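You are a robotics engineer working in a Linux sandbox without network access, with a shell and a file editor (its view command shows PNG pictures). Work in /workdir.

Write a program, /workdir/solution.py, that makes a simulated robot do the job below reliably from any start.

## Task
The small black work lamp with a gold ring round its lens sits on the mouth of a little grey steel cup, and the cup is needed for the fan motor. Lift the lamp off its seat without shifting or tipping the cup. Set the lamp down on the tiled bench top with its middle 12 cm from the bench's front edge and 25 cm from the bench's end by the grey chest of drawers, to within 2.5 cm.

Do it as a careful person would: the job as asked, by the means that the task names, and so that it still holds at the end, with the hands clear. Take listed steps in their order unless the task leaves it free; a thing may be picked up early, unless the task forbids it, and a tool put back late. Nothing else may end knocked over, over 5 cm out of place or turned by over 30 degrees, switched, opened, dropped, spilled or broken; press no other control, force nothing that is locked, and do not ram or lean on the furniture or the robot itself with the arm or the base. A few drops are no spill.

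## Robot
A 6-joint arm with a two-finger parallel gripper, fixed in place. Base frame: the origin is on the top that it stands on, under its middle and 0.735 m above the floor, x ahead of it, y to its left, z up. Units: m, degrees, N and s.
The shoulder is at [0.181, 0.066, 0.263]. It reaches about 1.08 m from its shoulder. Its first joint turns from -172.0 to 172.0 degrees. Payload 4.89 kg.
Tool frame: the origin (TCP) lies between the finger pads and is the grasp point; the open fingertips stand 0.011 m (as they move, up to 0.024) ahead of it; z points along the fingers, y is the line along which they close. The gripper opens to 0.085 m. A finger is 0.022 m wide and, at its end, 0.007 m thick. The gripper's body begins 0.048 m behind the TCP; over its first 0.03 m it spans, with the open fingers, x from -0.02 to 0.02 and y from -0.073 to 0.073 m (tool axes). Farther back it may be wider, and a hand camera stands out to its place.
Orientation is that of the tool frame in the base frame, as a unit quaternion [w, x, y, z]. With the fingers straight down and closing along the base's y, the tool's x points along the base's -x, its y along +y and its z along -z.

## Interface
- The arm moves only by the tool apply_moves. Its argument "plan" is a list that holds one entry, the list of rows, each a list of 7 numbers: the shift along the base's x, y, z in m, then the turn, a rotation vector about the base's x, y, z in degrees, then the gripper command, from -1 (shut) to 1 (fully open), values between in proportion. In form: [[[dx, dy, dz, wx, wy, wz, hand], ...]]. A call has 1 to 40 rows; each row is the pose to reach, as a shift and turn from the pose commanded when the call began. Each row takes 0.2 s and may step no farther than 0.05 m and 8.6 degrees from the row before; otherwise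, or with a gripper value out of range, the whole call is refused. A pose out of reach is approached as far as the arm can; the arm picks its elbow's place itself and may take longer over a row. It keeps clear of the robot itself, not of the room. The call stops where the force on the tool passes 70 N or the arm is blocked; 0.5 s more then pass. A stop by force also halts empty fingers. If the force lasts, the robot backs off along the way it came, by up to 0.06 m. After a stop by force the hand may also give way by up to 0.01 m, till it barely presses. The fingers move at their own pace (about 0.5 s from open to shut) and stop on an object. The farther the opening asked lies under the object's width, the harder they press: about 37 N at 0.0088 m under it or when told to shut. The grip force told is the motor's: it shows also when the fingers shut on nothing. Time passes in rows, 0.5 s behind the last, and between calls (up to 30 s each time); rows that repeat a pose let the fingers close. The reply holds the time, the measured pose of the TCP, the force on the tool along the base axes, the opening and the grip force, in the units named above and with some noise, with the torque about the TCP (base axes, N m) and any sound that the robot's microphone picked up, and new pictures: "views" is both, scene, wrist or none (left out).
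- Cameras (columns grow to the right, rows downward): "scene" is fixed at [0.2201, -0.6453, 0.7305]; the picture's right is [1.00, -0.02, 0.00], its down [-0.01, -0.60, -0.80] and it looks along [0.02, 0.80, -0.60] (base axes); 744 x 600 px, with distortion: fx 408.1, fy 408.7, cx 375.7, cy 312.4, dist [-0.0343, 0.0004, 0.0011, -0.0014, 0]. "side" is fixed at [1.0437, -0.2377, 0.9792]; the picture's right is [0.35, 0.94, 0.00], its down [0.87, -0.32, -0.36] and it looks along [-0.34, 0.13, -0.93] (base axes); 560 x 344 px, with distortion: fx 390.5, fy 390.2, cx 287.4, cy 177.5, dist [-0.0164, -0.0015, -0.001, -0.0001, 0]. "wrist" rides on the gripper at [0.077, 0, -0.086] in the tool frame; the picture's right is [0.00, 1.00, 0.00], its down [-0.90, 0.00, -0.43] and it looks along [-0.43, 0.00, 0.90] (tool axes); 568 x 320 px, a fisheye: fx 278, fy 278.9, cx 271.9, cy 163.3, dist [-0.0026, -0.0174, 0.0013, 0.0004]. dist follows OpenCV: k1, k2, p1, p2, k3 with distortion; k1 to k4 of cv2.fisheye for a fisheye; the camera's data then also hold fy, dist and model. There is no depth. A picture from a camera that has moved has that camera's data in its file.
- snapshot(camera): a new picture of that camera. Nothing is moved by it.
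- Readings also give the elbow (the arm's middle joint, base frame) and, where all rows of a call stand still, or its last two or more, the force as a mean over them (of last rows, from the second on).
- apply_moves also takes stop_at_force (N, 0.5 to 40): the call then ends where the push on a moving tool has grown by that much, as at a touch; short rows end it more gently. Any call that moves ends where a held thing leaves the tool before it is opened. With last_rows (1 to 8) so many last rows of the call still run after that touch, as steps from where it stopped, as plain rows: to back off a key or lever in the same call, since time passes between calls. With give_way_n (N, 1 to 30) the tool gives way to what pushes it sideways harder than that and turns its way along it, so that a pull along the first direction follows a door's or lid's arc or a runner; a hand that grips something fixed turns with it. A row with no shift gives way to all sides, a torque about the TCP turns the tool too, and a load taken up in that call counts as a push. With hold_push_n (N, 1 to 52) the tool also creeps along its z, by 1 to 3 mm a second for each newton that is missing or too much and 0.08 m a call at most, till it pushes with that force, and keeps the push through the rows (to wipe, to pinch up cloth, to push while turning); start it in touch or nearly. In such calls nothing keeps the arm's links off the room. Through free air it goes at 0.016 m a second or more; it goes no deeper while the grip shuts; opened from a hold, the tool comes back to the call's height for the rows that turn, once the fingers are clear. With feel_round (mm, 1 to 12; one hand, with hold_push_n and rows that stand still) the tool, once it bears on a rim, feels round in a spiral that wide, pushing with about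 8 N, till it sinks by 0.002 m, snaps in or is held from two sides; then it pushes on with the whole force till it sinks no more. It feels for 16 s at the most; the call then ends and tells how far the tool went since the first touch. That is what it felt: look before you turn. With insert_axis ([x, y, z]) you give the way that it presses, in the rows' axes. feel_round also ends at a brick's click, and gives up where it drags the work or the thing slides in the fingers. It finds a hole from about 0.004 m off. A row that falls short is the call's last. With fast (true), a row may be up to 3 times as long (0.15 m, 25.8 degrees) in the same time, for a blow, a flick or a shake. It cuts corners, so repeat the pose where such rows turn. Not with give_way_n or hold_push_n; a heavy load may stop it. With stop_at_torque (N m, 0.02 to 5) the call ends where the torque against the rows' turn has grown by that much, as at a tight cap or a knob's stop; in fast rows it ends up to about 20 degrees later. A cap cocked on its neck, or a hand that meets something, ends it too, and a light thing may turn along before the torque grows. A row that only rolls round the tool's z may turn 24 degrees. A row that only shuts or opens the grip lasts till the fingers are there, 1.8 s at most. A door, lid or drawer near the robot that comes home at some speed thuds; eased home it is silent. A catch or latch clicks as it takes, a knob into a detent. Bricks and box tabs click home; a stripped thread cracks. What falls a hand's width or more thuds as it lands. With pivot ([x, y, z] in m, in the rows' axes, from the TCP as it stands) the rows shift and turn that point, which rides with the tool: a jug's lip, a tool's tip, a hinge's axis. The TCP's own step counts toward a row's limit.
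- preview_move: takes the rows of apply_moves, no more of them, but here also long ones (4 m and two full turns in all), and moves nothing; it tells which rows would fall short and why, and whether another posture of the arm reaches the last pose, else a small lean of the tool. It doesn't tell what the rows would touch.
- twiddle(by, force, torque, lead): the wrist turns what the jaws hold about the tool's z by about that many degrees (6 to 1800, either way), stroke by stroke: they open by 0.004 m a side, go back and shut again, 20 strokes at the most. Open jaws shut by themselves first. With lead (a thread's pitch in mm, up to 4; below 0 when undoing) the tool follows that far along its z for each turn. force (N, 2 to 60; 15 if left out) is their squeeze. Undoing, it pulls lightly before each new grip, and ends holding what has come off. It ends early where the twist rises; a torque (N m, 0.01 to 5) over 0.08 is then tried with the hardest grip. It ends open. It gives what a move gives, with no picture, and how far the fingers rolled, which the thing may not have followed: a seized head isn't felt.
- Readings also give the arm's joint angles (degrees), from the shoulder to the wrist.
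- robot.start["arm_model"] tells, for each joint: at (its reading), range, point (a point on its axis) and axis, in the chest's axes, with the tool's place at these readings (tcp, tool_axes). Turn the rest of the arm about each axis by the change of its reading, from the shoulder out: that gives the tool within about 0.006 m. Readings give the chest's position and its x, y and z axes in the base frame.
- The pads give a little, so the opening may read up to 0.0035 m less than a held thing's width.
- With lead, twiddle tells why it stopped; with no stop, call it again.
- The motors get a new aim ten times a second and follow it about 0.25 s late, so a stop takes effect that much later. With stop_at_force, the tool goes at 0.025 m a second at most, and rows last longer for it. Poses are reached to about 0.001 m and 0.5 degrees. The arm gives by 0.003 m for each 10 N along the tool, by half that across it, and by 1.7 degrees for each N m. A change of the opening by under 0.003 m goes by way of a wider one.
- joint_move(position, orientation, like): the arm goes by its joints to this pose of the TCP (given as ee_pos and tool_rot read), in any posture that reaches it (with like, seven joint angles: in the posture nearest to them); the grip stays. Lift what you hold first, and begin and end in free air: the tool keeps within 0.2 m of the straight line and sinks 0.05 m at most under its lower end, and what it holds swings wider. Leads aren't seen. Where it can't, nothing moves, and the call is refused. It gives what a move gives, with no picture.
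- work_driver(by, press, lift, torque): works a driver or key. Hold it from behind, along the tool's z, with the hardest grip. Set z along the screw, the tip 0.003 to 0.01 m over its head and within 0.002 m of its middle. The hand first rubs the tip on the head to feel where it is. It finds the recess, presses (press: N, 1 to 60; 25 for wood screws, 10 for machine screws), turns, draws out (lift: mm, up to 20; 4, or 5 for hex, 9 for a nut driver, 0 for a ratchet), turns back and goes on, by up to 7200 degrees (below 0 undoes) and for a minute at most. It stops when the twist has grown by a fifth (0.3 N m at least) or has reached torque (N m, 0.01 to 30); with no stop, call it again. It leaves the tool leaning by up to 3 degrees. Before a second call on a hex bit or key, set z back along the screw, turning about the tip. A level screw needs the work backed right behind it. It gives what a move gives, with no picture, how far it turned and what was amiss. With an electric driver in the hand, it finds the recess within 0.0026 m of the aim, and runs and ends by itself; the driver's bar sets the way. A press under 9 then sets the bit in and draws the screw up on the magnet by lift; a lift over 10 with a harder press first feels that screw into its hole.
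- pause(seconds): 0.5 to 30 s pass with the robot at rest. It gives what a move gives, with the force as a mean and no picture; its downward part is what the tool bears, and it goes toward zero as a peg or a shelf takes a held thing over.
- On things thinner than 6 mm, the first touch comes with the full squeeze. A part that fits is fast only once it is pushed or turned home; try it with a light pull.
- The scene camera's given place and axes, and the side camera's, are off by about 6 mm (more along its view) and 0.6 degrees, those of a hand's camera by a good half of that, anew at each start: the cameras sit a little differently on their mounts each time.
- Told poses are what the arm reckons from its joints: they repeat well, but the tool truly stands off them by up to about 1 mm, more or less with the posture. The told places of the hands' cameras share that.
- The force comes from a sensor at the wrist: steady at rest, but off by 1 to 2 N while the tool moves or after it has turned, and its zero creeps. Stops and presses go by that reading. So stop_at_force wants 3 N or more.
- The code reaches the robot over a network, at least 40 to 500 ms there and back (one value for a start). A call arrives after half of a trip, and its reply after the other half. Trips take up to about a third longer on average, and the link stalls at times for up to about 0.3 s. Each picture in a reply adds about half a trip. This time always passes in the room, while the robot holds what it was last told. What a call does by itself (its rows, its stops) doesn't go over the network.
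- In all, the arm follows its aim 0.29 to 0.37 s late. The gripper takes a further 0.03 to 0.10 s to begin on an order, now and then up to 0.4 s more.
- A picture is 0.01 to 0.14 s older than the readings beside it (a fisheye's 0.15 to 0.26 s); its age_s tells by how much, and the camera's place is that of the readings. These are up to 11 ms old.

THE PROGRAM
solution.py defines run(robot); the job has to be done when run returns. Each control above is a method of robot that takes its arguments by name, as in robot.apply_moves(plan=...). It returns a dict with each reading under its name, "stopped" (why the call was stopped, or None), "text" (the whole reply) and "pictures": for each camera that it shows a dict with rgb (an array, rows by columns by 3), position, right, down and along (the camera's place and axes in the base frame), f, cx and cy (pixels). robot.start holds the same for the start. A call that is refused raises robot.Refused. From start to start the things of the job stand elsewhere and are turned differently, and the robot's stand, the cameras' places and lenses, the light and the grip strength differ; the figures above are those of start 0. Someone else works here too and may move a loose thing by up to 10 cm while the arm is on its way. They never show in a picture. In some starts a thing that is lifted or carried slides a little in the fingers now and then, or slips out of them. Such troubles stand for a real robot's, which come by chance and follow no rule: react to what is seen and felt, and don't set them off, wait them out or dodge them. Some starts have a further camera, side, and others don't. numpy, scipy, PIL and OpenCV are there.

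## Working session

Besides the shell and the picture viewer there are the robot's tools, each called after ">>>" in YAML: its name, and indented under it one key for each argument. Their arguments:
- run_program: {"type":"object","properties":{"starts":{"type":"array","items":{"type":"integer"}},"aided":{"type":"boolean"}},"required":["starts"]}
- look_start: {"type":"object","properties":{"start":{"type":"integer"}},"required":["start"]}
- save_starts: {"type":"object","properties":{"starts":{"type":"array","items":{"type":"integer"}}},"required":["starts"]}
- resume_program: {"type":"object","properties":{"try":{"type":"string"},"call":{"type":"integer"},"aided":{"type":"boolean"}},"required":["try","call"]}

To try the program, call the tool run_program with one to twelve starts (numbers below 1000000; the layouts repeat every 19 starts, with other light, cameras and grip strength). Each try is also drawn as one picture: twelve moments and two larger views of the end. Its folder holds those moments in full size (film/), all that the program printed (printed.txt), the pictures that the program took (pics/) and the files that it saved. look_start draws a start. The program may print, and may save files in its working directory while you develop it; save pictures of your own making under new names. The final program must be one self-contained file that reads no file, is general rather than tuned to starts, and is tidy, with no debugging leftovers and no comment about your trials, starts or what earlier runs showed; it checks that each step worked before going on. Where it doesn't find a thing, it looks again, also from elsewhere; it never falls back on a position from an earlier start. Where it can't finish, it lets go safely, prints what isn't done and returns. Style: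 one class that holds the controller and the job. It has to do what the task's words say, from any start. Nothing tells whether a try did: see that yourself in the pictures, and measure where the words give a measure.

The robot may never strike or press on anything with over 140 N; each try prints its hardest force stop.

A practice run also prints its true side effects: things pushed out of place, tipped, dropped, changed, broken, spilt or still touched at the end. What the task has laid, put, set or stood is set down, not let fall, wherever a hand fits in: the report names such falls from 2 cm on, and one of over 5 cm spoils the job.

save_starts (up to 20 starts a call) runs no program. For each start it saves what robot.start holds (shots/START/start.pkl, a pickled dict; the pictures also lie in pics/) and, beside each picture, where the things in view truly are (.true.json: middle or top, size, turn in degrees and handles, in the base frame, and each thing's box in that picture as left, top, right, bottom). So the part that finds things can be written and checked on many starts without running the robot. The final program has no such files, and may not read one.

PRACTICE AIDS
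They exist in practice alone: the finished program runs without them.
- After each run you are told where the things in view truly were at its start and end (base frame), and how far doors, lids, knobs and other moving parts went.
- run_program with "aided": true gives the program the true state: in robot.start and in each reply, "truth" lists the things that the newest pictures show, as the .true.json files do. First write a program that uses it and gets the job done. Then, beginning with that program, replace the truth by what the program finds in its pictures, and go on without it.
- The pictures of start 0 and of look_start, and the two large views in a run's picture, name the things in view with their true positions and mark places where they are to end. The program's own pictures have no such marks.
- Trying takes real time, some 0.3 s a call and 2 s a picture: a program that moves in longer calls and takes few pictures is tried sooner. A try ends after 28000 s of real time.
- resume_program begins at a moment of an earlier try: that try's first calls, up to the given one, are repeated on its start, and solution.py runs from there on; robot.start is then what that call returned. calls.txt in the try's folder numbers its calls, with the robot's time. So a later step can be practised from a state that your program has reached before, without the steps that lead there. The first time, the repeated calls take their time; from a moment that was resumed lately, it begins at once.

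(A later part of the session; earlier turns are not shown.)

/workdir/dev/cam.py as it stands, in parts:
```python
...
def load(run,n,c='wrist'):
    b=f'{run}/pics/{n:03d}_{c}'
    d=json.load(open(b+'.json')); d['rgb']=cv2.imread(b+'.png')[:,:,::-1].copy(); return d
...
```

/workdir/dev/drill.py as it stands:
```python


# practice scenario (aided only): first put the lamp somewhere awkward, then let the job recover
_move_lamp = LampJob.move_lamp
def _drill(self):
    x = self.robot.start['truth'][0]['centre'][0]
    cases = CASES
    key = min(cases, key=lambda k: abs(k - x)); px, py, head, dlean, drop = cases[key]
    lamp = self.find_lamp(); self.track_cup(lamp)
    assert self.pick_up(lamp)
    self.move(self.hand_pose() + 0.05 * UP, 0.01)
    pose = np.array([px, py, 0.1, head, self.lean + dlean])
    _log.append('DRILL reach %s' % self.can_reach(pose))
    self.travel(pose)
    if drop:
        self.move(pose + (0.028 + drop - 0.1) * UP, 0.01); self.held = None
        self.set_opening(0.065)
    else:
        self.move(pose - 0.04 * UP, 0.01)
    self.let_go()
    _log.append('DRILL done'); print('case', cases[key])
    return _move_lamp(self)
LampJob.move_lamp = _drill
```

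```bash
cd /workdir && cat > dev/t9.py <<'E'
import pickle,glob,numpy as np,cv2,json
np.set_printoptions(precision=3,suppress=True,linewidth=200)
R=[]
for f in glob.glob('shots/*/start.pkl'):
    d=pickle.load(open(f,'rb')); im=d['pictures']['wrist']['rgb'][:,60:500].astype(np.float32)
    g=im.mean(2); r,gg,b=im.transpose(2,0,1)
    white=(g>np.percentile(g,85))&(g<np.percentile(g,95)); w=np.median(im[white],axis=0)
    lap=cv2.filter2D(g,-1,np.array([[1,-2,1],[-2,4,-2],[1,-2,1]],np.float32)); noise=np.median(np.abs(lap))/4
    s=lambda x:np.percentile(np.hypot(cv2.Sobel(x,-1,1,0),cv2.Sobel(x,-1,0,1)),99)
    sharp=s(g)/s(cv2.GaussianBlur(g,(0,0),1.5))
    R.append([int(f.split('/')[1]),*d['ee_pos'],w.mean(),w[0]/w[2],w[1]/w[[0,2]].mean(),noise,sharp,d['pictures']['wrist']['f'],d['joint angles'][-1],abs(d['tool_rot'][2])])
R=np.array(R); print(len(R))
for i,n in enumerate('x y z white r/b g noise sharp f j6 q'.split(),1):
    o=np.argsort(R[:,i]); print(n,[(int(R[k,0]),round(float(R[k,i]),3)) for k in o[:3]],'med %.3f'%np.median(R[:,i]),[(int(R[k,0]),round(float(R[k,i]),3)) for k in o[-3:]])
print(R[R[:,2]>.3][:,:4][np.argsort(-R[R[:,2]>.3][:,1])][:6])
T={}
for f in glob.glob('shots/2[0-3]*/pics/*.true.json'):
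    J=json.load(open(f)); J=J if isinstance(J,list) else J['things']
    for t in J:
        if 'centre' in t and 'size' in t and .1<t['centre'][0]<1.2 and -.6<t['centre'][1]<.7 and t['centre'][2]+t['size'][2]/2>.12: T[t['name']]=(t['centre'],t['size'])
print(T)
E
python3 dev/t9.py
```

```text
139
x [(319, 0.323), (281, 0.327), (201, 0.335)] med 0.479 [(241, 0.638), (317, 0.64), (10, 0.641)]
y [(318, -0.461), (238, -0.409), (284, -0.405)] med 0.027 [(304, 0.403), (274, 0.415), (258, 0.437)]
z [(240, 0.185), (12, 0.197), (278, 0.201)] med 0.283 [(257, 0.335), (10, 0.337), (3, 0.338)]
white [(230, 174.333), (269, 174.667), (318, 191.0)] med 226.000 [(237, 251.333), (272, 253.0), (249, 253.667)]
r/b [(314, 0.714), (222, 0.718), (206, 0.742)] med 1.100 [(302, 1.278), (217, 1.293), (252, 1.309)]
g [(249, 1.002), (272, 1.006), (237, 1.016)] med 1.051 [(314, 1.109), (206, 1.121), (222, 1.132)]
noise [(219, 0.417), (207, 0.5), (221, 0.5)] med 0.917 [(238, 1.75), (267, 1.833), (316, 2.167)]
sharp [(207, 1.485), (4, 1.52), (286, 1.528)] med 1.868 [(267, 2.215), (291, 2.222), (316, 2.23)]
f [(219, 278.0), (3, 278.0), (256, 278.0)] med 278.000 [(240, 278.0), (247, 278.0), (241, 278.0)]
j6 [(200, -68.6), (281, -68.3), (280, -66.8)] med -12.200 [(319, 32.0), (230, 32.9), (258, 35.9)]
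q [(219, 1.0), (3, 1.0), (256, 1.0)] med 1.000 [(240, 1.0), (247, 1.0), (241, 1.0)]
[[261.      0.528   0.34    0.333]
 [229.      0.515   0.371   0.284]
 [ 14.      0.508   0.332   0.296]
 [222.      0.503   0.373   0.3  ]
 [300.      0.502   0.39    0.242]
 [274.      0.487   0.415   0.289]]
{'stout screwdriver': ([0.568, 0.488, 0.099], [0.025, 0.022, 0.15]), 'small flat screwdriver': ([0.531, 0.493, 0.07], [0.016, 0.014, 0.112]), 'small cross screwdriver': ([0.497, 0.492, 0.069], [0.016, 0.014, 0.112]), 'soldering gun': ([0.391, 0.497, 0.106], [0.137, 0.158, 0.043]), 'fine flat screwdriver': ([0.536, 0.608, 0.131], [0.01, 0.009, 0.19]), 'slim screwdriver': ([0.549, 0.61, 0.137], [0.013, 0.011, 0.2]), 'round screwdriver': ([0.532, 0.607, 0.126], [0.022, 0.019, 0.17]), 'fine cross screwdriver': ([0.525, 0.615, 0.141], [0.01, 0.009, 0.185])}
```

```bash
cd /workdir/dev && wc -l job.py wrap.py && sed -n 1,400p job.py
```

```text
  776 job.py
   29 wrap.py
  805 total
"""Lift the work lamp off its steel cup and set it down at a measured place on the bench.

Everything is measured with the wrist camera. A hand pose is (x, y, z, heading, lean): the TCP, the
compass direction in which the fingers lean, and their lean from straight down, with the camera on
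the upper side. The pose of a thing is (middle, rotation). The bench top is the plane z = 0.
"""
import itertools
from collections import namedtuple

import cv2
import numpy as np
from scipy.optimize import least_squares
from scipy.signal import fftconvolve
from scipy.spatial.transform import Rotation

# The task's measures.
FROM_FRONT = 0.12
FROM_END = 0.25
TOLERANCE = 0.025

# Shapes are convex parts stacked along y. The lamp's y runs from its lens to its back, x along its case.
CIRCLE = np.array([(np.cos(a), 0, np.sin(a)) for a in np.radians(range(0, 360, 10))])
BARREL, RING, LENS, CUP = (np.vstack([CIRCLE * radius + [0, y, 0] for y in ends]) for radius, *ends in (
    (0.014, -0.013, 0.0075), (0.0155, -0.020, -0.013), (0.012, -0.0205, -0.020), (0.0195, -0.011, 0.011)))
CASE_MIDDLE = np.array([0, 0.014, 0])
CASE = np.array([CASE_MIDDLE + corner * ([0.0207, 0.0035, 0.0125] + 0.003 * bulge / np.linalg.norm(bulge))
                 for corner in np.array(list(itertools.product((-1, 1), repeat=3)))
                 for bulge in np.array(list(itertools.product((0, 1), repeat=3)))[1:]])
LAMP = (CASE, BARREL, RING, LENS)
LAMP_LENGTH = 0.041
LAMP_WIDTH = 0.047
RING_WIDTH = 0.031
CUP_HEIGHT = 0.022
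CUP_RADIUS = 0.0195
UPRIGHT = Rotation.from_euler("x", 90, degrees=True)
SEAT = np.array([0, 0.006, 0])
# How the lamp can rest: its turns about its own y and x, and the height of its middle.
RESTS = ((0, 0, CUP_HEIGHT + 0.0155), (0, 0, 0.0155), (0, -90, CUP_HEIGHT + 0.0205), (0, -90, 0.0205),
         (0, 90, 0.0205), (90, 15, 0.020))

# The hand.
FULL_OPENING = 0.085
FINGERTIP = 0.022
FINGER_HALF_WIDTH = 0.011
FINGER_THICKNESS = 0.009
SQUEEZE = 0.011
TOUCH_FORCE = 4.0
LEAST_HEADING = -12
UP = np.array([0, 0, 1.0, 0, 0])

# Ways to vary a grasp: its heading, its lean and shift along the heading, and the gap beside each open finger.
SKEWS = (0, 4, -4, 9, -9)
LEANS = (36, 42, 48)
STRETCHES = ((36, 0), (36, 0.008), (42, 0), (36, -0.008), (48, -0.008), (48, -0.016))
FINGER_GAPS = (0.012, 0.005)

# Room that is kept, and the place in free air where the wrist makes its large turns.
TIP_CLEARANCE = 0.004
BENCH_CLEARANCE = 0.015
RIM_CLEARANCE = 0.015
CUP_CLEARANCE = 0.06
EDGE_CLEARANCE = 0.035
ROUND_CUP = 0.07
LONGEST_LEG = 0.09
HOVER = 0.045
LOOK_HEIGHT = 0.097
TURNING_PLACE = (0.72, 0.0, 0.20)

# Hand poses from which the camera overlooks the bench within the arm's reach.
SURVEY = ((0.66, 0.0, 0.20, 180, 0), (0.72, 0.0, 0.20, 90, 18), (0.72, -0.02, 0.20, 3, 36),
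          (0.88, -0.04, 0.17, 3, 36), (1.04, 0.03, 0.27, 5, 45), (1.07, -0.08, 0.21, 0, 45))
SECOND_SURVEY = ((1.07, 0.05, 0.15, 8, 42), (0.96, -0.07, 0.14, 20, 52), (0.90, 0.06, 0.15, 30, 25),
                 (0.78, -0.05, 0.14, 10, 52), (0.70, 0.05, 0.15, 40, 20), (0.56, 0.0, 0.18, 10, 25))
# Where the hand stands for a slanting view of a spot, from its place over that spot.
SLANTS = ((-0.075, 0, 0.013), (-0.02, -0.06, 0.02), (-0.02, 0.06, 0.02))

# The grid on which pictures are laid flat onto the bench top: rows along y, columns along x.
MAP_CORNER = np.array([0.40, -0.30])
MAP_SHAPE = (550, 1100)
MAP_STEP = 0.001
MAP = MAP_CORNER + MAP_STEP * np.dstack(np.indices(MAP_SHAPE)[::-1])

# Limits of the checks.
LEAST_EDGE_RISE = 0.05
GOOD_LIKENESS = 0.5
POOR_LIKENESS = 0.3
CUP_LIKENESS = 0.65
MOST_SLIDE = 0.007
MOST_CUP_SHIFT = 0.006
MOST_ATTEMPTS = 10

Grasp = namedtuple("Grasp", "pose width opening")


class LampJob:
    """The controller and the job. A step that cannot be done raises RuntimeError."""

    def __init__(self, robot):
        self.robot = robot
        self.state = robot.start
        self.opening = FULL_OPENING
        self.mount = np.zeros(6)
        self.views = []
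        self.goal = None
        self.lean = None
        self.seat = None
        self.cup = None
        self.grasp = None
        self.held = None

    # ---------------------------------------------------------------- the job

    def run(self):
        try:
            self.measure_bench()
            self.report(self.move_lamp())
        except (RuntimeError, self.robot.Refused) as trouble:
            print(f"Not done: {trouble}.")
        finally:
            self.withdraw()

    def measure_bench(self):
        """Find the goal from the bench's edges, and the least lean of the hand that reaches it."""
        for poses in (SURVEY, SECOND_SURVEY):
            for pose in poses:
                self.look_from(pose)
            if self.calibrate(self.views):
                self.goal = self.find_goal(self.views)
            if self.goal is not None:
                break
        else:
            raise RuntimeError("the bench's edges were not found, so the lamp is still on the cup")
        self.lean = next((lean for lean in LEANS if self.can_reach(np.array([*self.goal, 0.025, 3, lean]))), None)
        if self.lean is None:
            raise RuntimeError("the lamp's place is out of reach, so it is still on the cup")

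    def move_lamp(self):
        """Take the lamp from wherever it is seen, till it has been set down and is seen to stay at the goal."""
        set_down = False
        for _ in range(MOST_ATTEMPTS):
            lamp = self.find_lamp()
            if set_down and np.linalg.norm(lamp[0][:2] - self.goal) < 0.7 * TOLERANCE and self.support(lamp) == 0:
                if self.look_over(lamp):
                    return lamp
            else:
                self.track_cup(lamp)
                if self.pick_up(lamp):
                    self.carry()
                set_down = self.let_go()
        raise RuntimeError("the lamp could not be set down at its place")

    def report(self, lamp):
        miss = np.linalg.norm(lamp[0][:2] - self.goal)
        print(f"The lamp is set down on the bench, {1000 * miss:.0f} mm from its place.")
        if abs(lamp[1].apply([0, 0, 1])[2]) < 0.9:
            print("Not done: the lamp does not stand the same way up as it stood.")
        place, seen = self.fit_cup(self.seat, self.views_past(lamp))
        if not seen or np.linalg.norm(place - self.seat) > MOST_CUP_SHIFT:
            self.look_at(self.seat)
            if not self.find_cup(lamp) or np.linalg.norm(self.cup - self.seat) > MOST_CUP_SHIFT:
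                raise RuntimeError("the cup does not stand as it stood")
        print("The cup stands where it stood.")

    def withdraw(self):
        try:
            self.let_go()
            x, y, _, heading, lean = self.hand_pose()
            self.travel(np.array([0.95 * x, y, TURNING_PLACE[2], heading, lean]))
        except (RuntimeError, self.robot.Refused) as trouble:
            print(f"Not done: the hand is not drawn clear, as {trouble}.")

    # ---------------------------------------------------------------- handling the lamp

    def choose_grasp(self, lamp):
        """The most natural grasp that the arm reaches: from lens to back if it can, and square to the lamp."""
        middle, rotation = lamp
        holds = [(middle, rotation.apply([0, 1, 0]), LAMP_LENGTH),
                 (middle + rotation.apply(CASE_MIDDLE), rotation.apply([1, 0, 0]), LAMP_WIDTH)]
        if rotation.apply([0, -1, 0])[2] > 0.9:
            holds[0] = (middle + rotation.apply(RING.mean(0)), np.array([-middle[1], middle[0], 0]), RING_WIDTH)
        options = []
        for (rank, (spot, axis, width)), side, skew in itertools.product(enumerate(holds), (-90, 90), SKEWS):
            heading = (np.degrees(np.arctan2(axis[1], axis[0])) + side + skew - LEAST_HEADING) % 360 + LEAST_HEADING
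            if abs(axis[2]) < 0.4:
                options.append((3 * rank + abs(heading) / 60 + abs(skew) / 3, spot, width, heading))
        for _, spot, width, heading in sorted(options, key=lambda option: option[0]):
            grasps = list(self.clear_grasps(spot, width, heading, self.support(lamp)))
            if grasps and self.can_reach(grasps[-1].pose):
                return next((grasp for grasp in grasps[:-1] if self.can_reach(grasp.pose)), grasps[-1])
        raise RuntimeError("the fingers cannot get at the lamp to set it down at its place")

    def clear_grasps(self, spot, width, heading, support):
        """Grasps round a spot with the fingers clear of the support and the cup. The last reaches farthest."""
        ahead, across = Rotation.from_euler("z", heading, degrees=True).as_matrix()[:2, :2].T
        for lean, shift in STRETCHES:
            lean = max(lean, self.lean)
            height = max(support + TIP_CLEARANCE + self.tip_depth(lean), spot[2])
            place = spot[:2] + (shift - 0.4 * (height - spot[2])) * ahead
            to_cup = np.abs((self.cup - place) @ np.transpose([ahead, across]))
            for gap in FINGER_GAPS:
                from_finger = np.abs(to_cup - [0, (width + FINGER_THICKNESS + gap) / 2])
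                room = np.linalg.norm(np.maximum(from_finger - [FINGERTIP, (FINGER_THICKNESS + gap) / 2], 0))
                if room > CUP_RADIUS or height - self.tip_depth(lean) > CUP_HEIGHT:
                    yield Grasp(np.array([*place, height, heading, lean]), width, width + 2 * gap)
                    break

    @staticmethod
    def tip_depth(lean):
        """How far the leaning fingers reach below the TCP."""
        return FINGERTIP * np.cos(np.radians(lean)) + FINGER_HALF_WIDTH * np.sin(np.radians(lean))

    def pick_up(self, lamp):
        """Grip the lamp if it still stands as it was seen. Tell whether it is gripped."""
        grasp = self.choose_grasp(lamp)
        self.travel(grasp.pose + HOVER * UP)
        self.set_opening(grasp.opening)
        if self.see_again(lamp) is None or not self.move(grasp.pose, 0.005, stop_at_force=TOUCH_FORCE + 2):
            return False
        seen = self.see_again(lamp)
        if seen is None:
            return False
        self.move(grasp.pose + [*(seen[0] - lamp[0])[:2], 0, 0, 0])
        self.grasp = grasp
        self.set_opening(grasp.width - SQUEEZE)
        self.held = self.to_hand(seen)
        return self.gripping()

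    def gripping(self):
        return abs(self.state["gripper_width"] - self.grasp.width) < 0.005

    def carry(self):
        """Lift the lamp and bring it over the goal, with a look after each leg. End early if it slides."""
        gripped_at, lamp, final_heading = self.held[0], self.held_lamp(), self.heading_at_goal()
        way = self.way_to_goal(lamp)
        for leg, (place, height) in enumerate(way, 1):
            hand = self.hand_pose()
            if leg == len(way) or leg > 1 and np.linalg.norm(lamp[0][:2] - self.cup) > CUP_CLEARANCE:
                hand[3] = final_heading
            rise = height - self.underside(lamp)
            pose = hand + [*(place - lamp[0][:2]), rise, 0, 0]
            guard = {"stop_at_force": TOUCH_FORCE} if rise < -MOST_SLIDE else {}
            arrived = self.move(pose, 0.004 if abs(rise) > MOST_SLIDE else 0.02, **guard)
            lamp = self.see_in_hand() if self.gripping() else None
            if not arrived or lamp is None or np.linalg.norm(self.held[0] - gripped_at) > MOST_SLIDE:
                return

    def way_to_goal(self, lamp):
        """Places for the carried lamp, each with the height of its underside: up, off the cup, then low."""
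        start = lamp[0][:2]
        away = np.linalg.norm(self.goal - self.cup)
        outward = (self.goal - self.cup) / away
        target = self.goal + outward * np.clip(CUP_CLEARANCE - away, 0, TOLERANCE / 2)
        way = []
        if self.support(lamp) > 0:
            beside = self.cup + outward * min(ROUND_CUP, np.linalg.norm(target - self.cup))
            way, start = [(place, CUP_HEIGHT + RIM_CLEARANCE) for place in (start, beside)], beside
        places = [start]
        for corner in [*self.way_round_cup(start, target), target]:
            legs = int(np.linalg.norm(corner - places[-1]) / LONGEST_LEG + 0.99)
            places += list(np.linspace(places[-1], corner, legs + 1)[1:])
        return way + [(place, BENCH_CLEARANCE) for place in places]

    def way_round_cup(self, start, target):
        """Corners that lead round the cup and keep off the front edge. None if the straight way is clear."""
        distances = np.linalg.norm(np.linspace(start, target, 100) - self.cup, axis=1)
        if distances.min() > min(CUP_CLEARANCE, distances[0], distances[-1]) - 0.0001:
            return []
        first, last = (complex(*(place - self.cup)) for place in (start, target))
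        short = np.angle(last / first)
        for sweep in (short, short - np.copysign(2 * np.pi, short)):
            angles = np.angle(first) + np.linspace(0, sweep, int(abs(sweep) / 0.7) + 2)
            corners = self.cup + ROUND_CUP * np.column_stack([np.cos(angles), np.sin(angles)])
            if corners[:, 1].min() > self.goal[1] - FROM_FRONT + EDGE_CLEARANCE:
                break
        return corners

    def heading_at_goal(self):
        """The heading nearest to the present one with which the hand gets down to the goal."""
        present, lean = self.hand_pose()[3:]
        for heading in sorted((present, 3, 12, 25, 335, 343), key=lambda heading: abs(heading - present)):
            if self.can_reach(np.array([*self.goal, 0.025, heading, lean])):
                return heading
        raise RuntimeError("the lamp's place is out of reach")

    def let_go(self):
        """Lower what the hand holds, open the fingers and rise clear. Tell whether something was set down."""
        set_down = False
        if self.held is not None:
            set_down = self.holding() and self.touch_down()
            self.set_opening(self.grasp.opening)
            self.held = None
        hand = self.hand_pose()
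        if hand[2] < LOOK_HEIGHT - 0.005:
            self.move(hand + (LOOK_HEIGHT - hand[2]) * UP, 0.012)
        self.set_opening(FULL_OPENING)
        return set_down

    def holding(self):
        return self.state["gripper_width"] > self.opening + 0.002

    def touch_down(self):
        """Go down till the lamp bears, and tell whether it does. A touch that comes early must come twice."""
        for _ in range(4):
            hand = self.hand_pose()
            if self.move(hand - (hand[2] - self.tip_depth(hand[4]) + 0.003) * UP, 0.0015, stop_at_force=TOUCH_FORCE):
                return False
            lamp = self.held_lamp()
            support = CUP_HEIGHT if np.linalg.norm(lamp[0][:2] - self.cup) < 2 * CUP_RADIUS else 0.0
            if not self.holding() or self.underside(lamp) < support + 0.005 or hand[2] - self.hand_pose()[2] < 0.003:
                return self.holding()
        return False

    def to_hand(self, pose):
        back = self.tool_rotation().inv()
        return back.apply(pose[0] - self.state["ee_pos"]), back * pose[1]

    def held_lamp(self):
        return self.state["ee_pos"] + self.tool_rotation().apply(self.held[0]), self.tool_rotation() * self.held[1]

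    # ---------------------------------------------------------------- moving

    def hand_pose(self):
        """The measured hand pose, its heading unwound so that it tells the wrist's turn."""
        across = self.tool_rotation().apply([0, 1, 0])
        heading = np.degrees(np.arctan2(across[0], -across[1]))
        joints = self.state["joint angles"]
        heading += 360 * round((joints[0] + 180 - joints[-1] - heading) / 360)
        lean = np.degrees(np.arcsin(self.tool_rotation().apply([1, 0, 0])[2]))
        return np.array([*self.state["ee_pos"], heading, lean])

    def tool_rotation(self):
        return Rotation.from_quat(np.roll(self.state["tool_rot"], -1))

    def row(self, pose):
        turn = Rotation.from_euler("xyz", [180, -pose[4], pose[3]], degrees=True) * self.tool_rotation().inv()
        grip = 2 * self.opening / FULL_OPENING - 1
        return np.r_[pose[:3] - self.state["ee_pos"], turn.as_rotvec(degrees=True), grip].tolist()

    @staticmethod
    def steps(start, end, length, angle):
        """Poses on the straight way between two hand poses, at most this length and angle apart."""
        way = end - start
        count = max(np.linalg.norm(way[:3]) / length, np.linalg.norm(way[3:]) / angle)
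        return np.linspace(start, end, int(count) + 2)[1:]

    def move(self, pose, step=0.04, **options):
        """Go straight to a hand pose. Tell whether the hand went all the way."""
        poses = self.steps(self.hand_pose(), pose, step, 4.5)
        for first in range(0, len(poses), 38):
            rows = [self.row(pose) for pose in poses[first:first + 38]]
            self.state = self.robot.apply_moves(plan=[rows + 2 * rows[-1:]], **options)
            if self.state["stopped"]:
                return False
        return True

    def route(self, pose):
        """The corners of the way to a hand pose through free air, from the present pose on."""
        hand = self.hand_pose()
        if abs(pose[3] - hand[3]) < 60:
            return [hand, pose]
        return [hand, np.r_[TURNING_PLACE, hand[3:]], np.r_[TURNING_PLACE, pose[3:]], pose]

    def can_reach(self, pose):
        """Whether the arm gets to a hand pose, with some turn of the wrist to spare."""
        corners = self.route(pose) + [pose + [0, 0, 0, spare, 0] for spare in (-3, 3)]
        poses = np.vstack([self.steps(start, end, 0.3, 30) for start, end in zip(corners, corners[1:])])
        return "fall short" not in self.robot.preview_move(plan=[[self.row(pose) for pose in poses]])["text"]

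    def travel(self, pose):
        for corner in self.route(pose)[1:]:
            there = np.allclose(corner, self.hand_pose(), rtol=0, atol=np.array([0.002, 0.002, 0.002, 1, 1]))
            if not there and not self.move(corner):
                raise RuntimeError(f"the arm was held up on its way ({self.state['stopped']})")

    def set_opening(self, opening):
        """Open or shut the fingers in small steps."""
        count = int(abs(opening - self.opening) / 0.004)
        if count:
            widths = [*np.linspace(self.opening, opening, count + 1)[1:], opening]
            self.state = self.robot.apply_moves(plan=[[[0] * 6 + [float(2 * w / FULL_OPENING - 1)] for w in widths]])
            self.opening = opening

    # ---------------------------------------------------------------- looking

    def look(self):
        self.views.append(self.make_view(self.robot.snapshot(camera="wrist")["pictures"]["wrist"]))
        return self.views[-1]

    def look_from(self, pose):
        """Take a view from a hand pose, or from as near to it as the arm reaches."""
        for retreat in (0, 0.02, 0.05, 0.1, 0.2):
            nearer = np.array(pose) - [retreat, 0, 0, 0, 0]
            if self.can_reach(nearer):
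                self.travel(nearer)
                break
        return self.look()

    def look_at(self, spot, aslant=SLANTS[0]):
        """Replace the views by two close ones of a spot: from aslant and from above."""
        self.views = []
```

```bash
cd /workdir/dev && sed -n 400,800p job.py; cat wrap.py; cat mkdrill.sh; cat summ.py
```

```text
        self.views = []
        for offset in (aslant, (-0.005, 0, 0)):
            x, y, z = np.array([*spot[:2], LOOK_HEIGHT]) + offset
            self.look_from((x, y, z, np.degrees(np.arctan2(y, x)) + 3, self.lean))

    def look_over(self, lamp):
        """Draw back till both the lamp and the cup are in view. Tell whether the lamp still stands where it was."""
        x, y = (lamp[0][:2] + self.cup) / 2 - [0.03, 0]
        height = max(TURNING_PLACE[2], 0.9 * np.linalg.norm(lamp[0][:2] - self.cup))
        self.views = []
        view = self.look_from((x, y, height, np.degrees(np.arctan2(y, x)) + 3, 24))
        return self.likeness(view, self.fit([view], LAMP, lamp, shift=(0.003, 0.003, 0.001))) > POOR_LIKENESS

    def find_lamp(self):
        """The lamp's pose from close views. It is sought in the views at hand, then all over the bench."""
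        self.look()
        for next_pose in (*SURVEY[2:], *SECOND_SURVEY, *SURVEY[1::-1], SURVEY[2]):
            for aslant in SLANTS:
                glimpses = (self.spot_lamp([view], POOR_LIKENESS) for view in reversed(self.views))
                glimpse = next((lamp for lamp in glimpses if lamp is not None), None)
                if glimpse is None:
                    break
                self.look_at(glimpse[0], aslant)
                lamp = self.spot_lamp(self.views, GOOD_LIKENESS)
                if lamp is not None:
                    return lamp
            self.views = []
            self.look_from(next_pose)
        raise RuntimeError("the lamp was not found")

    def track_cup(self, lamp):
        """Keep track of the cup: it is under a lamp that stands raised, and a lamp beside it may have hit it."""
        if self.support(lamp) > 0:
            self.cup, _ = self.fit_cup(lamp[0][:2] + lamp[1].apply(SEAT)[:2], self.views_past(lamp))
        elif self.cup is None or np.linalg.norm(lamp[0][:2] - self.cup) < 2 * CUP_CLEARANCE:
            self.find_cup(lamp)
        if self.cup is None:
            raise RuntimeError("the cup was not found, so the lamp was left where it is")
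        if self.grasp is None:
            self.seat = self.cup

    def find_cup(self, lamp):
        """Seek the open cup in the views at hand, then in close ones. Tell whether it was seen standing."""
        near = lamp[0][:2] if self.cup is None else self.cup
        for offset in (None, 0, -0.08, 0.05):
            if offset is not None:
                self.look_at(near + [offset, 0])
            views = self.views_past(lamp)
            place, seen = self.fit_cup(self.spot_rim(near, views), views)
            if seen:
                self.cup = place
                return True
        return False

    def see_again(self, lamp):
        """The lamp's pose from a new view, or None if it no longer stands where it was seen."""
        view = self.look()
        seen = self.fit([view], LAMP, lamp, shift=(0.005, 0.005, 0.001), turn=(1, 1, 3))
        unmoved = np.linalg.norm(seen[0] - lamp[0]) < 0.005 and (seen[1] * lamp[1].inv()).magnitude() < 0.1
        return seen if unmoved and self.likeness(view, seen) > GOOD_LIKENESS else None

    def see_in_hand(self):
        """The gripped lamp's pose from a new view, or None if it is not seen between the fingers."""
        self.views = []
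        view = self.look()
        middle, rotation = self.held_lamp()
        slides = [(0, 0, 0), (0, 0, -0.01), *self.tool_rotation().apply([(0, 0, 0.005), (0, 0, 0.012)])]
        fits = [self.fit([view], LAMP, (middle + slide, rotation), turn=(3, 3, 3)) for slide in slides]
        seen = max(fits, key=lambda lamp: self.likeness(view, lamp))
        if self.likeness(view, seen) < GOOD_LIKENESS:
            return None
        self.held = self.to_hand((seen[0], rotation))
        return self.held_lamp()

    # ---------------------------------------------------------------- the camera

    def make_view(self, picture):
        """A new wrist picture, with its colour classes, its gradients and the part clear of the hand."""
        view = dict(picture)
        view["axes"] = np.array([view["right"], view["down"], view["along"]], float)
        rgb = cv2.GaussianBlur(np.asarray(view["rgb"], np.float32), (0, 0), 0.7)
        view["shade"] = np.log(rgb + 20)
        view["slopes"] = [cv2.Sobel(view["shade"], -1, dx, 1 - dx, scale=1 / 8) for dx in (1, 0)]

        hue, saturation, value = cv2.split(cv2.cvtColor(rgb / 255, cv2.COLOR_RGB2HSV))
        gold = (hue > 18) & (hue < 62) & (saturation > 0.62) & (value > 0.18)
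        bridged = cv2.morphologyEx(gold.astype(np.uint8), cv2.MORPH_CLOSE, np.ones((19, 19), np.uint8))
        view["gold"] = gold | ((bridged > 0) & (value > 0.8))
        view["black"] = (value < 0.65) & (saturation * value < 0.04 + 0.25 * value)

        rows, cols = np.indices(value.shape)
        view["free"] = (np.hypot(cols - view["cx"], rows - view["cy"]) < view["f"]).astype(np.uint8)
        half = self.state["gripper_width"] / 2
        tip = np.interp(2 * half, [0.04, 0.065, FULL_OPENING], [FINGERTIP, 0.018, 0.011])
        finger = np.array([(x, y, tip) for x in (-0.012, 0.012) for y in (half, half + 0.012)]
                          + [(x, y, -0.05) for x in (-0.02, 0.02) for y in (half, 0.08)])
        for side in (-1, 1):
            self.hide(view, self.tool_rotation().apply(finger * [1, side, 1]) + self.state["ee_pos"])
        view["free"][-12:] = 0
        return view

    def hide(self, view, points):
        """Leave out of a view what lies behind the convex body with these corners."""
        cv2.fillConvexPoly(view["free"], cv2.convexHull(np.rint(self.project(view, points)).astype(np.int32)), 0)

    def camera(self, view):
        """The camera's place and axes (as rows), corrected for how it sits on its mount."""
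        turn = cv2.Rodrigues(self.mount[3:])[0]
        return view["position"] + self.mount[:3] @ view["axes"], turn @ view["axes"]

    @staticmethod
    def bend(view, angle):
        """The fisheye's law: a ray's distance from the picture's middle, in focal lengths."""
        return angle * np.polyval([*view["dist"][::-1], 1.0], angle ** 2)

    def project(self, view, points):
        place, axes = self.camera(view)
        local = (points - place) @ axes.T
        radius = np.hypot(local[..., 0], local[..., 1]) + 1e-12
        scale = self.bend(view, np.arctan2(radius, local[..., 2])) / radius
        return local[..., :2] * scale[..., None] * [view["f"], view["fy"]] + [view["cx"], view["cy"]]

    def locate(self, view, pixels, height):
        """Where the rays through these pixels come down to the given height."""
        place, axes = self.camera(view)
        flat = (np.asarray(pixels) - [view["cx"], view["cy"]]) / [view["f"], view["fy"]]
        radius = np.linalg.norm(flat, axis=-1, keepdims=True) + 1e-12
        angles = np.linspace(0, 1.5, 300)
        angle = np.interp(radius, self.bend(view, angles), angles)
        rays = np.concatenate([flat / radius * np.sin(angle), np.cos(angle)], -1) @ axes
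        return place + rays * (height - place[2]) / np.minimum(rays[..., 2:], -1e-6)

    # ---------------------------------------------------------------- seeing the bench

    def bench_map(self, view, height=0.0):
        """A view laid flat onto the bench top, or at a height over it, and which cells of it were seen."""
        pixels = self.project(view, np.dstack([MAP, np.full(MAP_SHAPE, height)])).astype(np.float32)
        free = cv2.erode(view["free"], np.ones((21, 21), np.uint8))
        return (cv2.remap(view["shade"], pixels, None, cv2.INTER_LINEAR, borderMode=cv2.BORDER_REPLICATE),
                cv2.remap(free, pixels, None, cv2.INTER_NEAREST) > 0)

    @staticmethod
    def match_tiles(first, second, reach):
        """Tile corners straight ahead of the robot, each with its place in both of two bench maps."""
        (image, seen), (other, other_seen) = first, second
        half, wide = 14, 14 + reach
        both = cv2.erode((seen & other_seen).astype(np.uint8), np.ones((2 * wide + 1,) * 2, np.uint8), borderValue=0)
        both[np.abs(MAP[..., 1]) > 0.11] = 0
        corners = cv2.goodFeaturesToTrack(image[..., 1], 40, 0.1, 20, mask=both, blockSize=9)
        pairs = []
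        for col, row in [] if corners is None else corners.reshape(-1, 2).astype(int):
            score = cv2.matchTemplate(other[row - wide:row + wide + 1, col - wide:col + wide + 1],
                                      image[row - half:row + half + 1, col - half:col + half + 1],
                                      cv2.TM_CCOEFF_NORMED)
            _, best, _, (u, v) = cv2.minMaxLoc(score)
            if best > 0.9 and 0 < u < 2 * reach and 0 < v < 2 * reach:
                before, after = score[[v, v - 1], [u - 1, u]], score[[v, v + 1], [u + 1, u]]
                shift = np.array([u, v]) - reach + (after - before) / (2 * (2 * best - before - after) + 1e-9)
                pairs.append([(col, row), (col, row) + shift])
        return np.pad(np.reshape(pairs, (-1, 2, 2)) * MAP_STEP + MAP_CORNER, ((0, 0), (0, 0), (0, 1)))

    def calibrate(self, views):
        """Find how the camera sits on its mount, by making all views agree on the tiles. Tell if they do."""
        def misfit(mount, matches):
            self.mount = mount
            gaps = np.vstack([self.locate(*one, 0.0) - self.locate(*other, 0.0) for one, other in matches])
            return np.concatenate([gaps[:, :2].ravel() / 0.001, mount / np.repeat([0.005, 0.007], 3)])

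        for reach in (24, 4):
            maps = [self.bench_map(view) for view in views]
            matches = []
            for pair in itertools.combinations(range(len(views)), 2):
                points = self.match_tiles(maps[pair[0]], maps[pair[1]], reach)
                matches.append([(views[k], self.project(views[k], points[:, n])) for n, k in enumerate(pair)])
            for loss in ("soft_l1", "cauchy"):
                fit = least_squares(misfit, self.mount, loss=loss, x_scale=0.005, args=(matches,))
                self.mount = fit.x
        return len(fit.fun) > 100 and np.median(np.abs(fit.fun)) < 0.8

    def find_goal(self, views):
        """The lamp's place. The flat views agree on the bench top and differ beyond its edges."""
        total, count = np.zeros(MAP_SHAPE), np.zeros(MAP_SHAPE)
        for (one, seen), (other, other_seen) in itertools.combinations(map(self.bench_map, views), 2):
            both = (seen & other_seen).astype(np.float32)
            gap = cv2.blur((one - other).mean(2), (3, 3)) * both
            lighting = cv2.blur(gap, (151, 151)) / (cv2.blur(both, (151, 151)) + 1e-6)
            total += np.minimum(np.abs(gap - lighting), 0.6) * both
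            count += both
        points, unlike = MAP[count > 0], total[count > 0] / count[count > 0]

        directions = [np.array([np.sin(a), -np.cos(a)]) for a in np.radians(np.arange(-8, 8.1, 0.25))]
        forward = max(directions, key=lambda direction: self.find_edge(points @ direction, unlike)[0])
        rise, front = self.find_edge(points @ forward, unlike)
        if rise < LEAST_EDGE_RISE:
            return None
        along = np.array([-forward[1], forward[0]])
        strip = np.abs(front - points @ forward - FROM_FRONT) < FROM_FRONT - 0.01
        rise, end = self.find_edge(points[strip] @ along, unlike[strip])
        if rise < LEAST_EDGE_RISE:
            return None
        return (front - FROM_FRONT) * forward + (end - FROM_END) * along

    @staticmethod
    def find_edge(distances, unlike):
        """The clearest step from agreement to disagreement with distance, and where it lies."""
        cells = np.rint((distances - distances.min()) / MAP_STEP).astype(int)
        total, count = (np.bincount(cells, weights, 100).cumsum() for weights in (unlike, None))
        edges = np.arange(50, len(count) - 10)
        sizes, sums = (np.abs(tally[edges + [[10], [-10], [-50]]] - tally[edges]) for tally in (count, total))
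        outside, inside, deep_inside = sums / np.maximum(sizes, 1)
        rise = (outside - inside - 0.7 * deep_inside) * (sizes.min(0) > 1000)
        return rise.max(), distances.min() + (edges[rise.argmax()] + 0.5) * MAP_STEP

    # ---------------------------------------------------------------- seeing the lamp and the cup

    def silhouettes(self, view, shape, pose):
        """For each part of a shape, farthest first: the part and its outline's corners in space and in pixels."""
        middle, rotation = pose
        eye = rotation.apply(self.camera(view)[0] - middle, inverse=True)[1]
        for part in sorted(shape, key=lambda part: -max(part[:, 1].min() - eye, eye - part[:, 1].max())):
            points = rotation.apply(part) + middle
            pixels = self.project(view, points).astype(np.float32)
            hull = cv2.convexHull(pixels, returnPoints=False).ravel()
            yield part, points[hull], pixels[hull]

    def outline(self, view, shape, pose):
        """Points along a shape's visible edges, with the edges' normals in the picture."""
        free, points, normals = view["free"].copy(), [], []
        for _, corners, pixels in reversed(list(self.silhouettes(view, shape, pose))):
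            sides = np.roll(pixels, -1, 0) - pixels
            lengths = np.linalg.norm(sides, axis=1) + 1e-6
            marks = np.interp(np.arange(0, lengths.sum() - 1, 2.0), np.r_[0, lengths.cumsum()], range(len(sides) + 1))
            side, part = marks.astype(int), marks[:, None] % 1
            spots = corners[side] * (1 - part) + np.roll(corners, -1, 0)[side] * part
            cols, rows = np.rint(pixels[side] + sides[side] * part).astype(int).T
            shown = (cols > 2) & (rows > 2) & (cols < free.shape[1] - 3) & (rows < free.shape[0] - 3)
            shown[shown] = free[rows[shown], cols[shown]] > 0
            points.append(spots[shown])
            normals.append((sides[:, ::-1] * [1, -1] / lengths[:, None])[side[shown]])
            cv2.fillConvexPoly(free, np.rint(pixels).astype(np.int32), 0)
        return np.vstack(points), np.vstack(normals)

    @staticmethod
    def edge_strength(view, pixels, normals, offsets):
        """How sharply the picture changes across an outline, at offsets along its normals."""
        normals = normals[:, None]
        spots = (pixels[:, None] + offsets[:, None] * normals).astype(np.float32)
        by_col, by_row = (cv2.remap(slope, spots, None, cv2.INTER_LINEAR) for slope in view["slopes"])
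        across = np.linalg.norm(by_col * normals[..., :1] + by_row * normals[..., 1:], axis=-1)
        along = np.linalg.norm(by_col * normals[..., 1:] - by_row * normals[..., :1], axis=-1)
        return np.maximum(across - along, 0)

    def fit(self, views, shape, pose, shift=(0.01, 0.01, 0.01), turn=(3, 3, 15)):
        """Draw a shape's outline onto the views' edges. Shift and turn say how unsure the given pose is."""
        freedom, change = np.concatenate([shift, np.radians(turn)]), np.zeros(6)
        middle, rotation = pose
        for blur in (4, 3, 3, 2, 2, 1.5, 1.5, 1.2, 1.2, 1.2):
            offsets = np.linspace(-3 * blur, 3 * blur, 37)
            equations, targets = [np.diag(1 / freedom)], [-change / freedom]
            for view in views:
                points, normals = self.outline(view, shape, (middle, rotation))
                if len(points) < 10:
                    continue
                pixels = self.project(view, points)
                pull = self.edge_strength(view, pixels, normals, offsets) ** 2 * np.exp(-0.5 * (offsets / blur) ** 2)
                trust = 0.4 * np.sqrt(pull.max(1) / (pull.max(1) + 0.05 ** 2))
                nudges = [*np.eye(3), *(np.cross(axis, points - middle) for axis in np.eye(3))]
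                rates = [((self.project(view, points + 1e-5 * nudge) - pixels) * normals).sum(1) for nudge in nudges]
                equations.append(np.transpose(rates) / 1e-5 * trust[:, None])
                targets.append(pull @ offsets / (pull.sum(1) + 1e-9) * trust)
            change += np.linalg.lstsq(np.vstack(equations), np.concatenate(targets), rcond=None)[0]
            middle, rotation = pose[0] + change[:3], Rotation.from_rotvec(change[3:]) * pose[1]
        return middle, rotation

    def edge_share(self, view, shape, pose):
        """How much of a shape's outline lies on edges of the picture, from 0 to 1."""
        points, normals = self.outline(view, shape, pose)
        if len(points) < 10:
            return 0.0
        strength = self.edge_strength(view, self.project(view, points), normals, np.array([-0.7, 0, 0.7]))
        return np.minimum(strength.max(1) / 0.08, 1).mean()

    def paint(self, view, lamp):
        """The part of a view round the lamp, and where in it the lamp would show gold and black."""
        parts = list(self.silhouettes(view, LAMP, lamp))
        pixels, size = np.vstack([part[2] for part in parts]), np.array(view["free"].shape[::-1])
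        low = np.clip(pixels.min(0) - 8, 0, size - 1).astype(int)
        high = np.clip(pixels.max(0) + 8, low + 1, size).astype(int)
        window = np.s_[low[1]:high[1], low[0]:high[0]]
        canvas = np.zeros(high[::-1] - low[::-1], np.uint8)
        for part, _, corners in parts:
            colour = 1 if part is RING else 0 if part is LENS else 2
            cv2.fillConvexPoly(canvas, np.rint(corners - low).astype(np.int32), colour)
        canvas *= view["free"][window]
        return window, canvas == 1, canvas == 2

    def colour_share(self, view, lamp):
        """How well a view's gold and black suit this pose of the lamp, from 0 to 1."""
        window, ring, body = self.paint(view, lamp)
        gold = view["gold"][window] & (view["free"][window] > 0)
        if ring.sum() < 15 or body.sum() < 60:
            return 0.0
        return 2 * (gold & ring).sum() / (gold.sum() + ring.sum()) * view["black"][window][body].mean()

    def likeness(self, view, lamp):
        return self.colour_share(view, lamp) * self.edge_share(view, LAMP, lamp)

    def poses_for_ring(self, view, pixel, rest):
        """The lamp in one way of resting, turned every way, with its ring showing at this pixel."""
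        *turns, height = rest
        spot = self.locate(view, pixel, height)
        for yaw in range(0, 360, 12):
            rotation = Rotation.from_euler("yxz", [*turns, yaw], degrees=True)
            middle = spot - rotation.apply(RING.mean(0)) * [1, 1, 0]
            (rows, cols), ring, _ = self.paint(view, (middle, rotation))
            if ring.any():
                shown = np.argwhere(ring).mean(0)[::-1] + [cols.start, rows.start]
                yield middle + spot - self.locate(view, shown, height), rotation

    def spot_lamp(self, views, least):
        """The pose of the lamp, found by its gold ring, that has at least this likeness in all views, or None."""
        view, found = views[-1], []
        _, _, stats, centres = cv2.connectedComponentsWithStats(view["gold"] * view["free"])
        for area, pixel in zip(stats[1:, cv2.CC_STAT_AREA], centres[1:]):
            distance = np.linalg.norm(self.locate(view, pixel, CUP_HEIGHT) - view["position"])
            if distance > 0.55 or not 0.007 < np.sqrt(area) * distance / view["f"] < 0.03:
                continue
            for rest in RESTS:
                guesses = [(self.colour_share(view, pose), pose) for pose in self.poses_for_ring(view, pixel, rest)]
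                guesses.sort(key=lambda guess: -guess[0])
                found += [self.fit([view], LAMP, pose, shift=(0.01, 0.01, 0.002))
                          for share, pose in guesses[:2] if share > 0.35]
        if len(views) > 1:
            found = [self.fit(views, LAMP, pose) for pose in found]
        scores = [np.mean([self.likeness(view, pose) for view in views])
                  - 15 * abs(self.underside(pose) - self.support(pose)) for pose in found]
        return found[np.argmax(scores)] if max(scores, default=0) > least else None

    def views_past(self, lamp):
        """The views at hand with the lamp left out."""
        views = [dict(view, free=view["free"].copy()) for view in self.views]
        for view, part in itertools.product(views, LAMP):
            self.hide(view, lamp[0] + lamp[1].apply(1.08 * part))
        return views

    def spot_rim(self, near, views):
        """Where, round a place, the views' edges best make a circle like the cup's rim."""
        spokes = np.add.outer(1j * np.arange(-25, 26), np.arange(-25, 26))
        ring = np.exp(-0.5 * (np.abs(spokes) - CUP_RADIUS / MAP_STEP) ** 2 - 2j * np.angle(spokes))
        votes = np.zeros(MAP_SHAPE)
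        for view in views:
            image, seen = self.bench_map(view, CUP_HEIGHT)
            edges = ((cv2.Sobel(image, -1, 1, 0) + 1j * cv2.Sobel(image, -1, 0, 1)) ** 2).sum(2)
            votes += fftconvolve(seen * edges / (np.abs(edges) + 0.2), ring, "same").real
        close = np.linalg.norm(MAP - near, axis=-1) < 2 * CUP_CLEARANCE
        return MAP[close][votes[close].argmax()]

    def fit_cup(self, near, views):
        """Where the cup stands close to a place, and whether its outline was seen there."""
        fits = [self.fit(views, [CUP], (np.array([*(near + shift), CUP_HEIGHT / 2]), UPRIGHT),
                         shift=(0.005, 0.005, 0.0005), turn=(0.1, 0.1, 0.1))
                for shift in itertools.product((-0.005, 0, 0.005), repeat=2)]
        scores = [np.mean([self.edge_share(view, [CUP], pose) for view in views]) for pose in fits]
        seen = max(scores) > CUP_LIKENESS
        return fits[np.argmax(scores)][0][:2] if seen else near, seen

    @staticmethod
    def underside(lamp):
        return lamp[0][2] + lamp[1].apply(np.vstack(LAMP))[:, 2].min()

    def support(self, lamp):
        """The height of what the lamp rests on: the cup's rim or the bench."""
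        return CUP_HEIGHT if self.underside(lamp) > CUP_HEIGHT / 2 else 0.0


def run(robot):
    LampJob(robot).run()


def _fmt(x):
    if isinstance(x, Rotation): return 'R' + str(np.round(x.as_euler('yxz', degrees=True)).tolist())
    if isinstance(x, np.ndarray): return str(np.round(x, 4).tolist())
    if isinstance(x, dict): return 'v'
    if isinstance(x, (tuple, list)): return '(' + ' '.join(map(_fmt, x)) + ')'
    if isinstance(x, float): return '%.4f' % x
    return str(x)
_log = []
def _wrap(name):
    f = getattr(LampJob, name)
    def g(self, *a, **k):
        r = f(self, *a, **k); extra = ''
        if name in ('move', 'set_opening'):
            s = self.state; extra = f"t={s['clock']} at {_fmt(self.hand_pose())} w={s['gripper_width']} f={s.get('mean force')} {(s['stopped'] or '')[:150]} {[v for q, v in s.items() if 'sound' in q or 'heard' in q]}"
        if name in ('see_again', 'see_in_hand') and r is not None: extra = '%.2f' % self.likeness(self.views[-1], r) + (_fmt(self.held[0]) if self.held else '')
        if name == 'spot_lamp' and r is not None: extra = _fmt([self.likeness(v, r) for v in a[0]])
        if name == 'fit_cup': extra = _fmt([self.edge_share(v, [CUP], (np.r_[r[0], .011], UPRIGHT)) for v in a[1]])
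        if name == 'look_over': extra = '%.2f' % self.likeness(self.views[-1], self.fit(self.views, LAMP, a[0], shift=(0.003, 0.003, 0.001)))
        if name == 'calibrate': extra = _fmt(self.mount)
        if not (name == 'can_reach' and r): _log.append(f"{name} {_fmt(a)} -> {_fmt(r)} {extra}")
        return r
    setattr(LampJob, name, g)
for _n in 'move set_opening can_reach calibrate find_goal spot_lamp fit_cup look_over way_to_goal choose_grasp let_go see_again see_in_hand pick_up heading_at_goal'.split(): _wrap(_n)
def run(robot):
    _log.clear()
    try: LampJob(robot).run()
    finally: open('log.txt', 'w').write('\n'.join(_log) + '\n')
cd /workdir/dev; (cat job.py wrap.py; echo "CASES = $1"; cat drill.py) > ../solution.py
import sys,glob,re,numpy as np
for f in sorted(glob.glob(f'/workdir/runs/{sys.argv[1]}_*/log.txt')):
    L=open(f).read().split('\n')
    held=np.array([eval(l[l.rindex('['):]) for l in L if l.startswith('see_in_hand') and 'None' not in l] or [[0,0,0]])*1000
    two=[float(x) for l in L if l.startswith('spot_lamp ((v v)') and 'None' not in l for x in l[l.rindex('(')+1:-1].split()]
    lk=[float(re.search(r'\) (0\.\d\d)(\[|$)',l).group(1)) for l in L if l.startswith('see_') and 'None' not in l]
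    print(f.split('/')[3],'picks',''.join(l.split('-> ')[1][0] for l in L if l.startswith('pick_up')),'goal',[l.split('-> ')[1].strip() for l in L if l.startswith('find_goal')],'slide',np.ptp(held,axis=0).round(1),'like %.2f %.2f'%(min(two or [0]),min(lk or [0])),'None',[l.split()[0] for l in L if '-> None' in l and not l.startswith(('set_open','spot_lamp ((v) '))],'over',[l.split()[-1] for l in L if l.startswith('look_over')],[l[l.rindex('('):] for l in L if l.startswith('fit_cup')][-1:],'unreach',sum(l.startswith('can_reach') for l in L),'left',sum('left the tool' in l for l in L))
```

```bash
cd /workdir/dev && cat job.py wrap.py > ../solution.py && python3 -c "import ast;ast.parse(open('/workdir/solution.py').read())" && cat drill.py && cat tail.sh
```

```text
# practice scenario (aided only): first put the lamp somewhere awkward, then let the job recover
_move_lamp = LampJob.move_lamp
def _drill(self):
    x = self.robot.start['truth'][0]['centre'][0]
    cases = CASES
    key = min(cases, key=lambda k: abs(k - x)); px, py, head, dlean, drop = cases[key]
    lamp = self.find_lamp(); self.track_cup(lamp)
    assert self.pick_up(lamp)
    self.move(self.hand_pose() + 0.05 * UP, 0.01)
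    pose = np.array([px, py, 0.1, head, self.lean + dlean])
    _log.append('DRILL reach %s' % self.can_reach(pose))
    self.travel(pose)
    if drop:
        self.move(pose + (0.028 + drop - 0.1) * UP, 0.01); self.held = None
        self.set_opening(0.065)
    else:
        self.move(pose - 0.04 * UP, 0.01)
    self.let_go()
    _log.append('DRILL done'); print('case', cases[key])
    return _move_lamp(self)
LampJob.move_lamp = _drill
sed -n "/$2/,\$p" /workdir/runs/$1/log.txt | grep -v '^can_reach\|^spot_lamp ((v) \|^heading_at' | sed 's/the commanded pose.*//; s/the force on the tool changed by as much as was asked/force/; s/\([0-9][0-9]\.[0-9]\)[0-9]*/\1/g; s/, /,/g; s/^see_again (.*)) ->/see_again/; s/^pick_up (.*)) ->/pick_up/; s/^choose_grasp (.*)) ->/grasp/; s/^move (.*) ->/move/' | cut -c1-170 | head -${3:-30}
```

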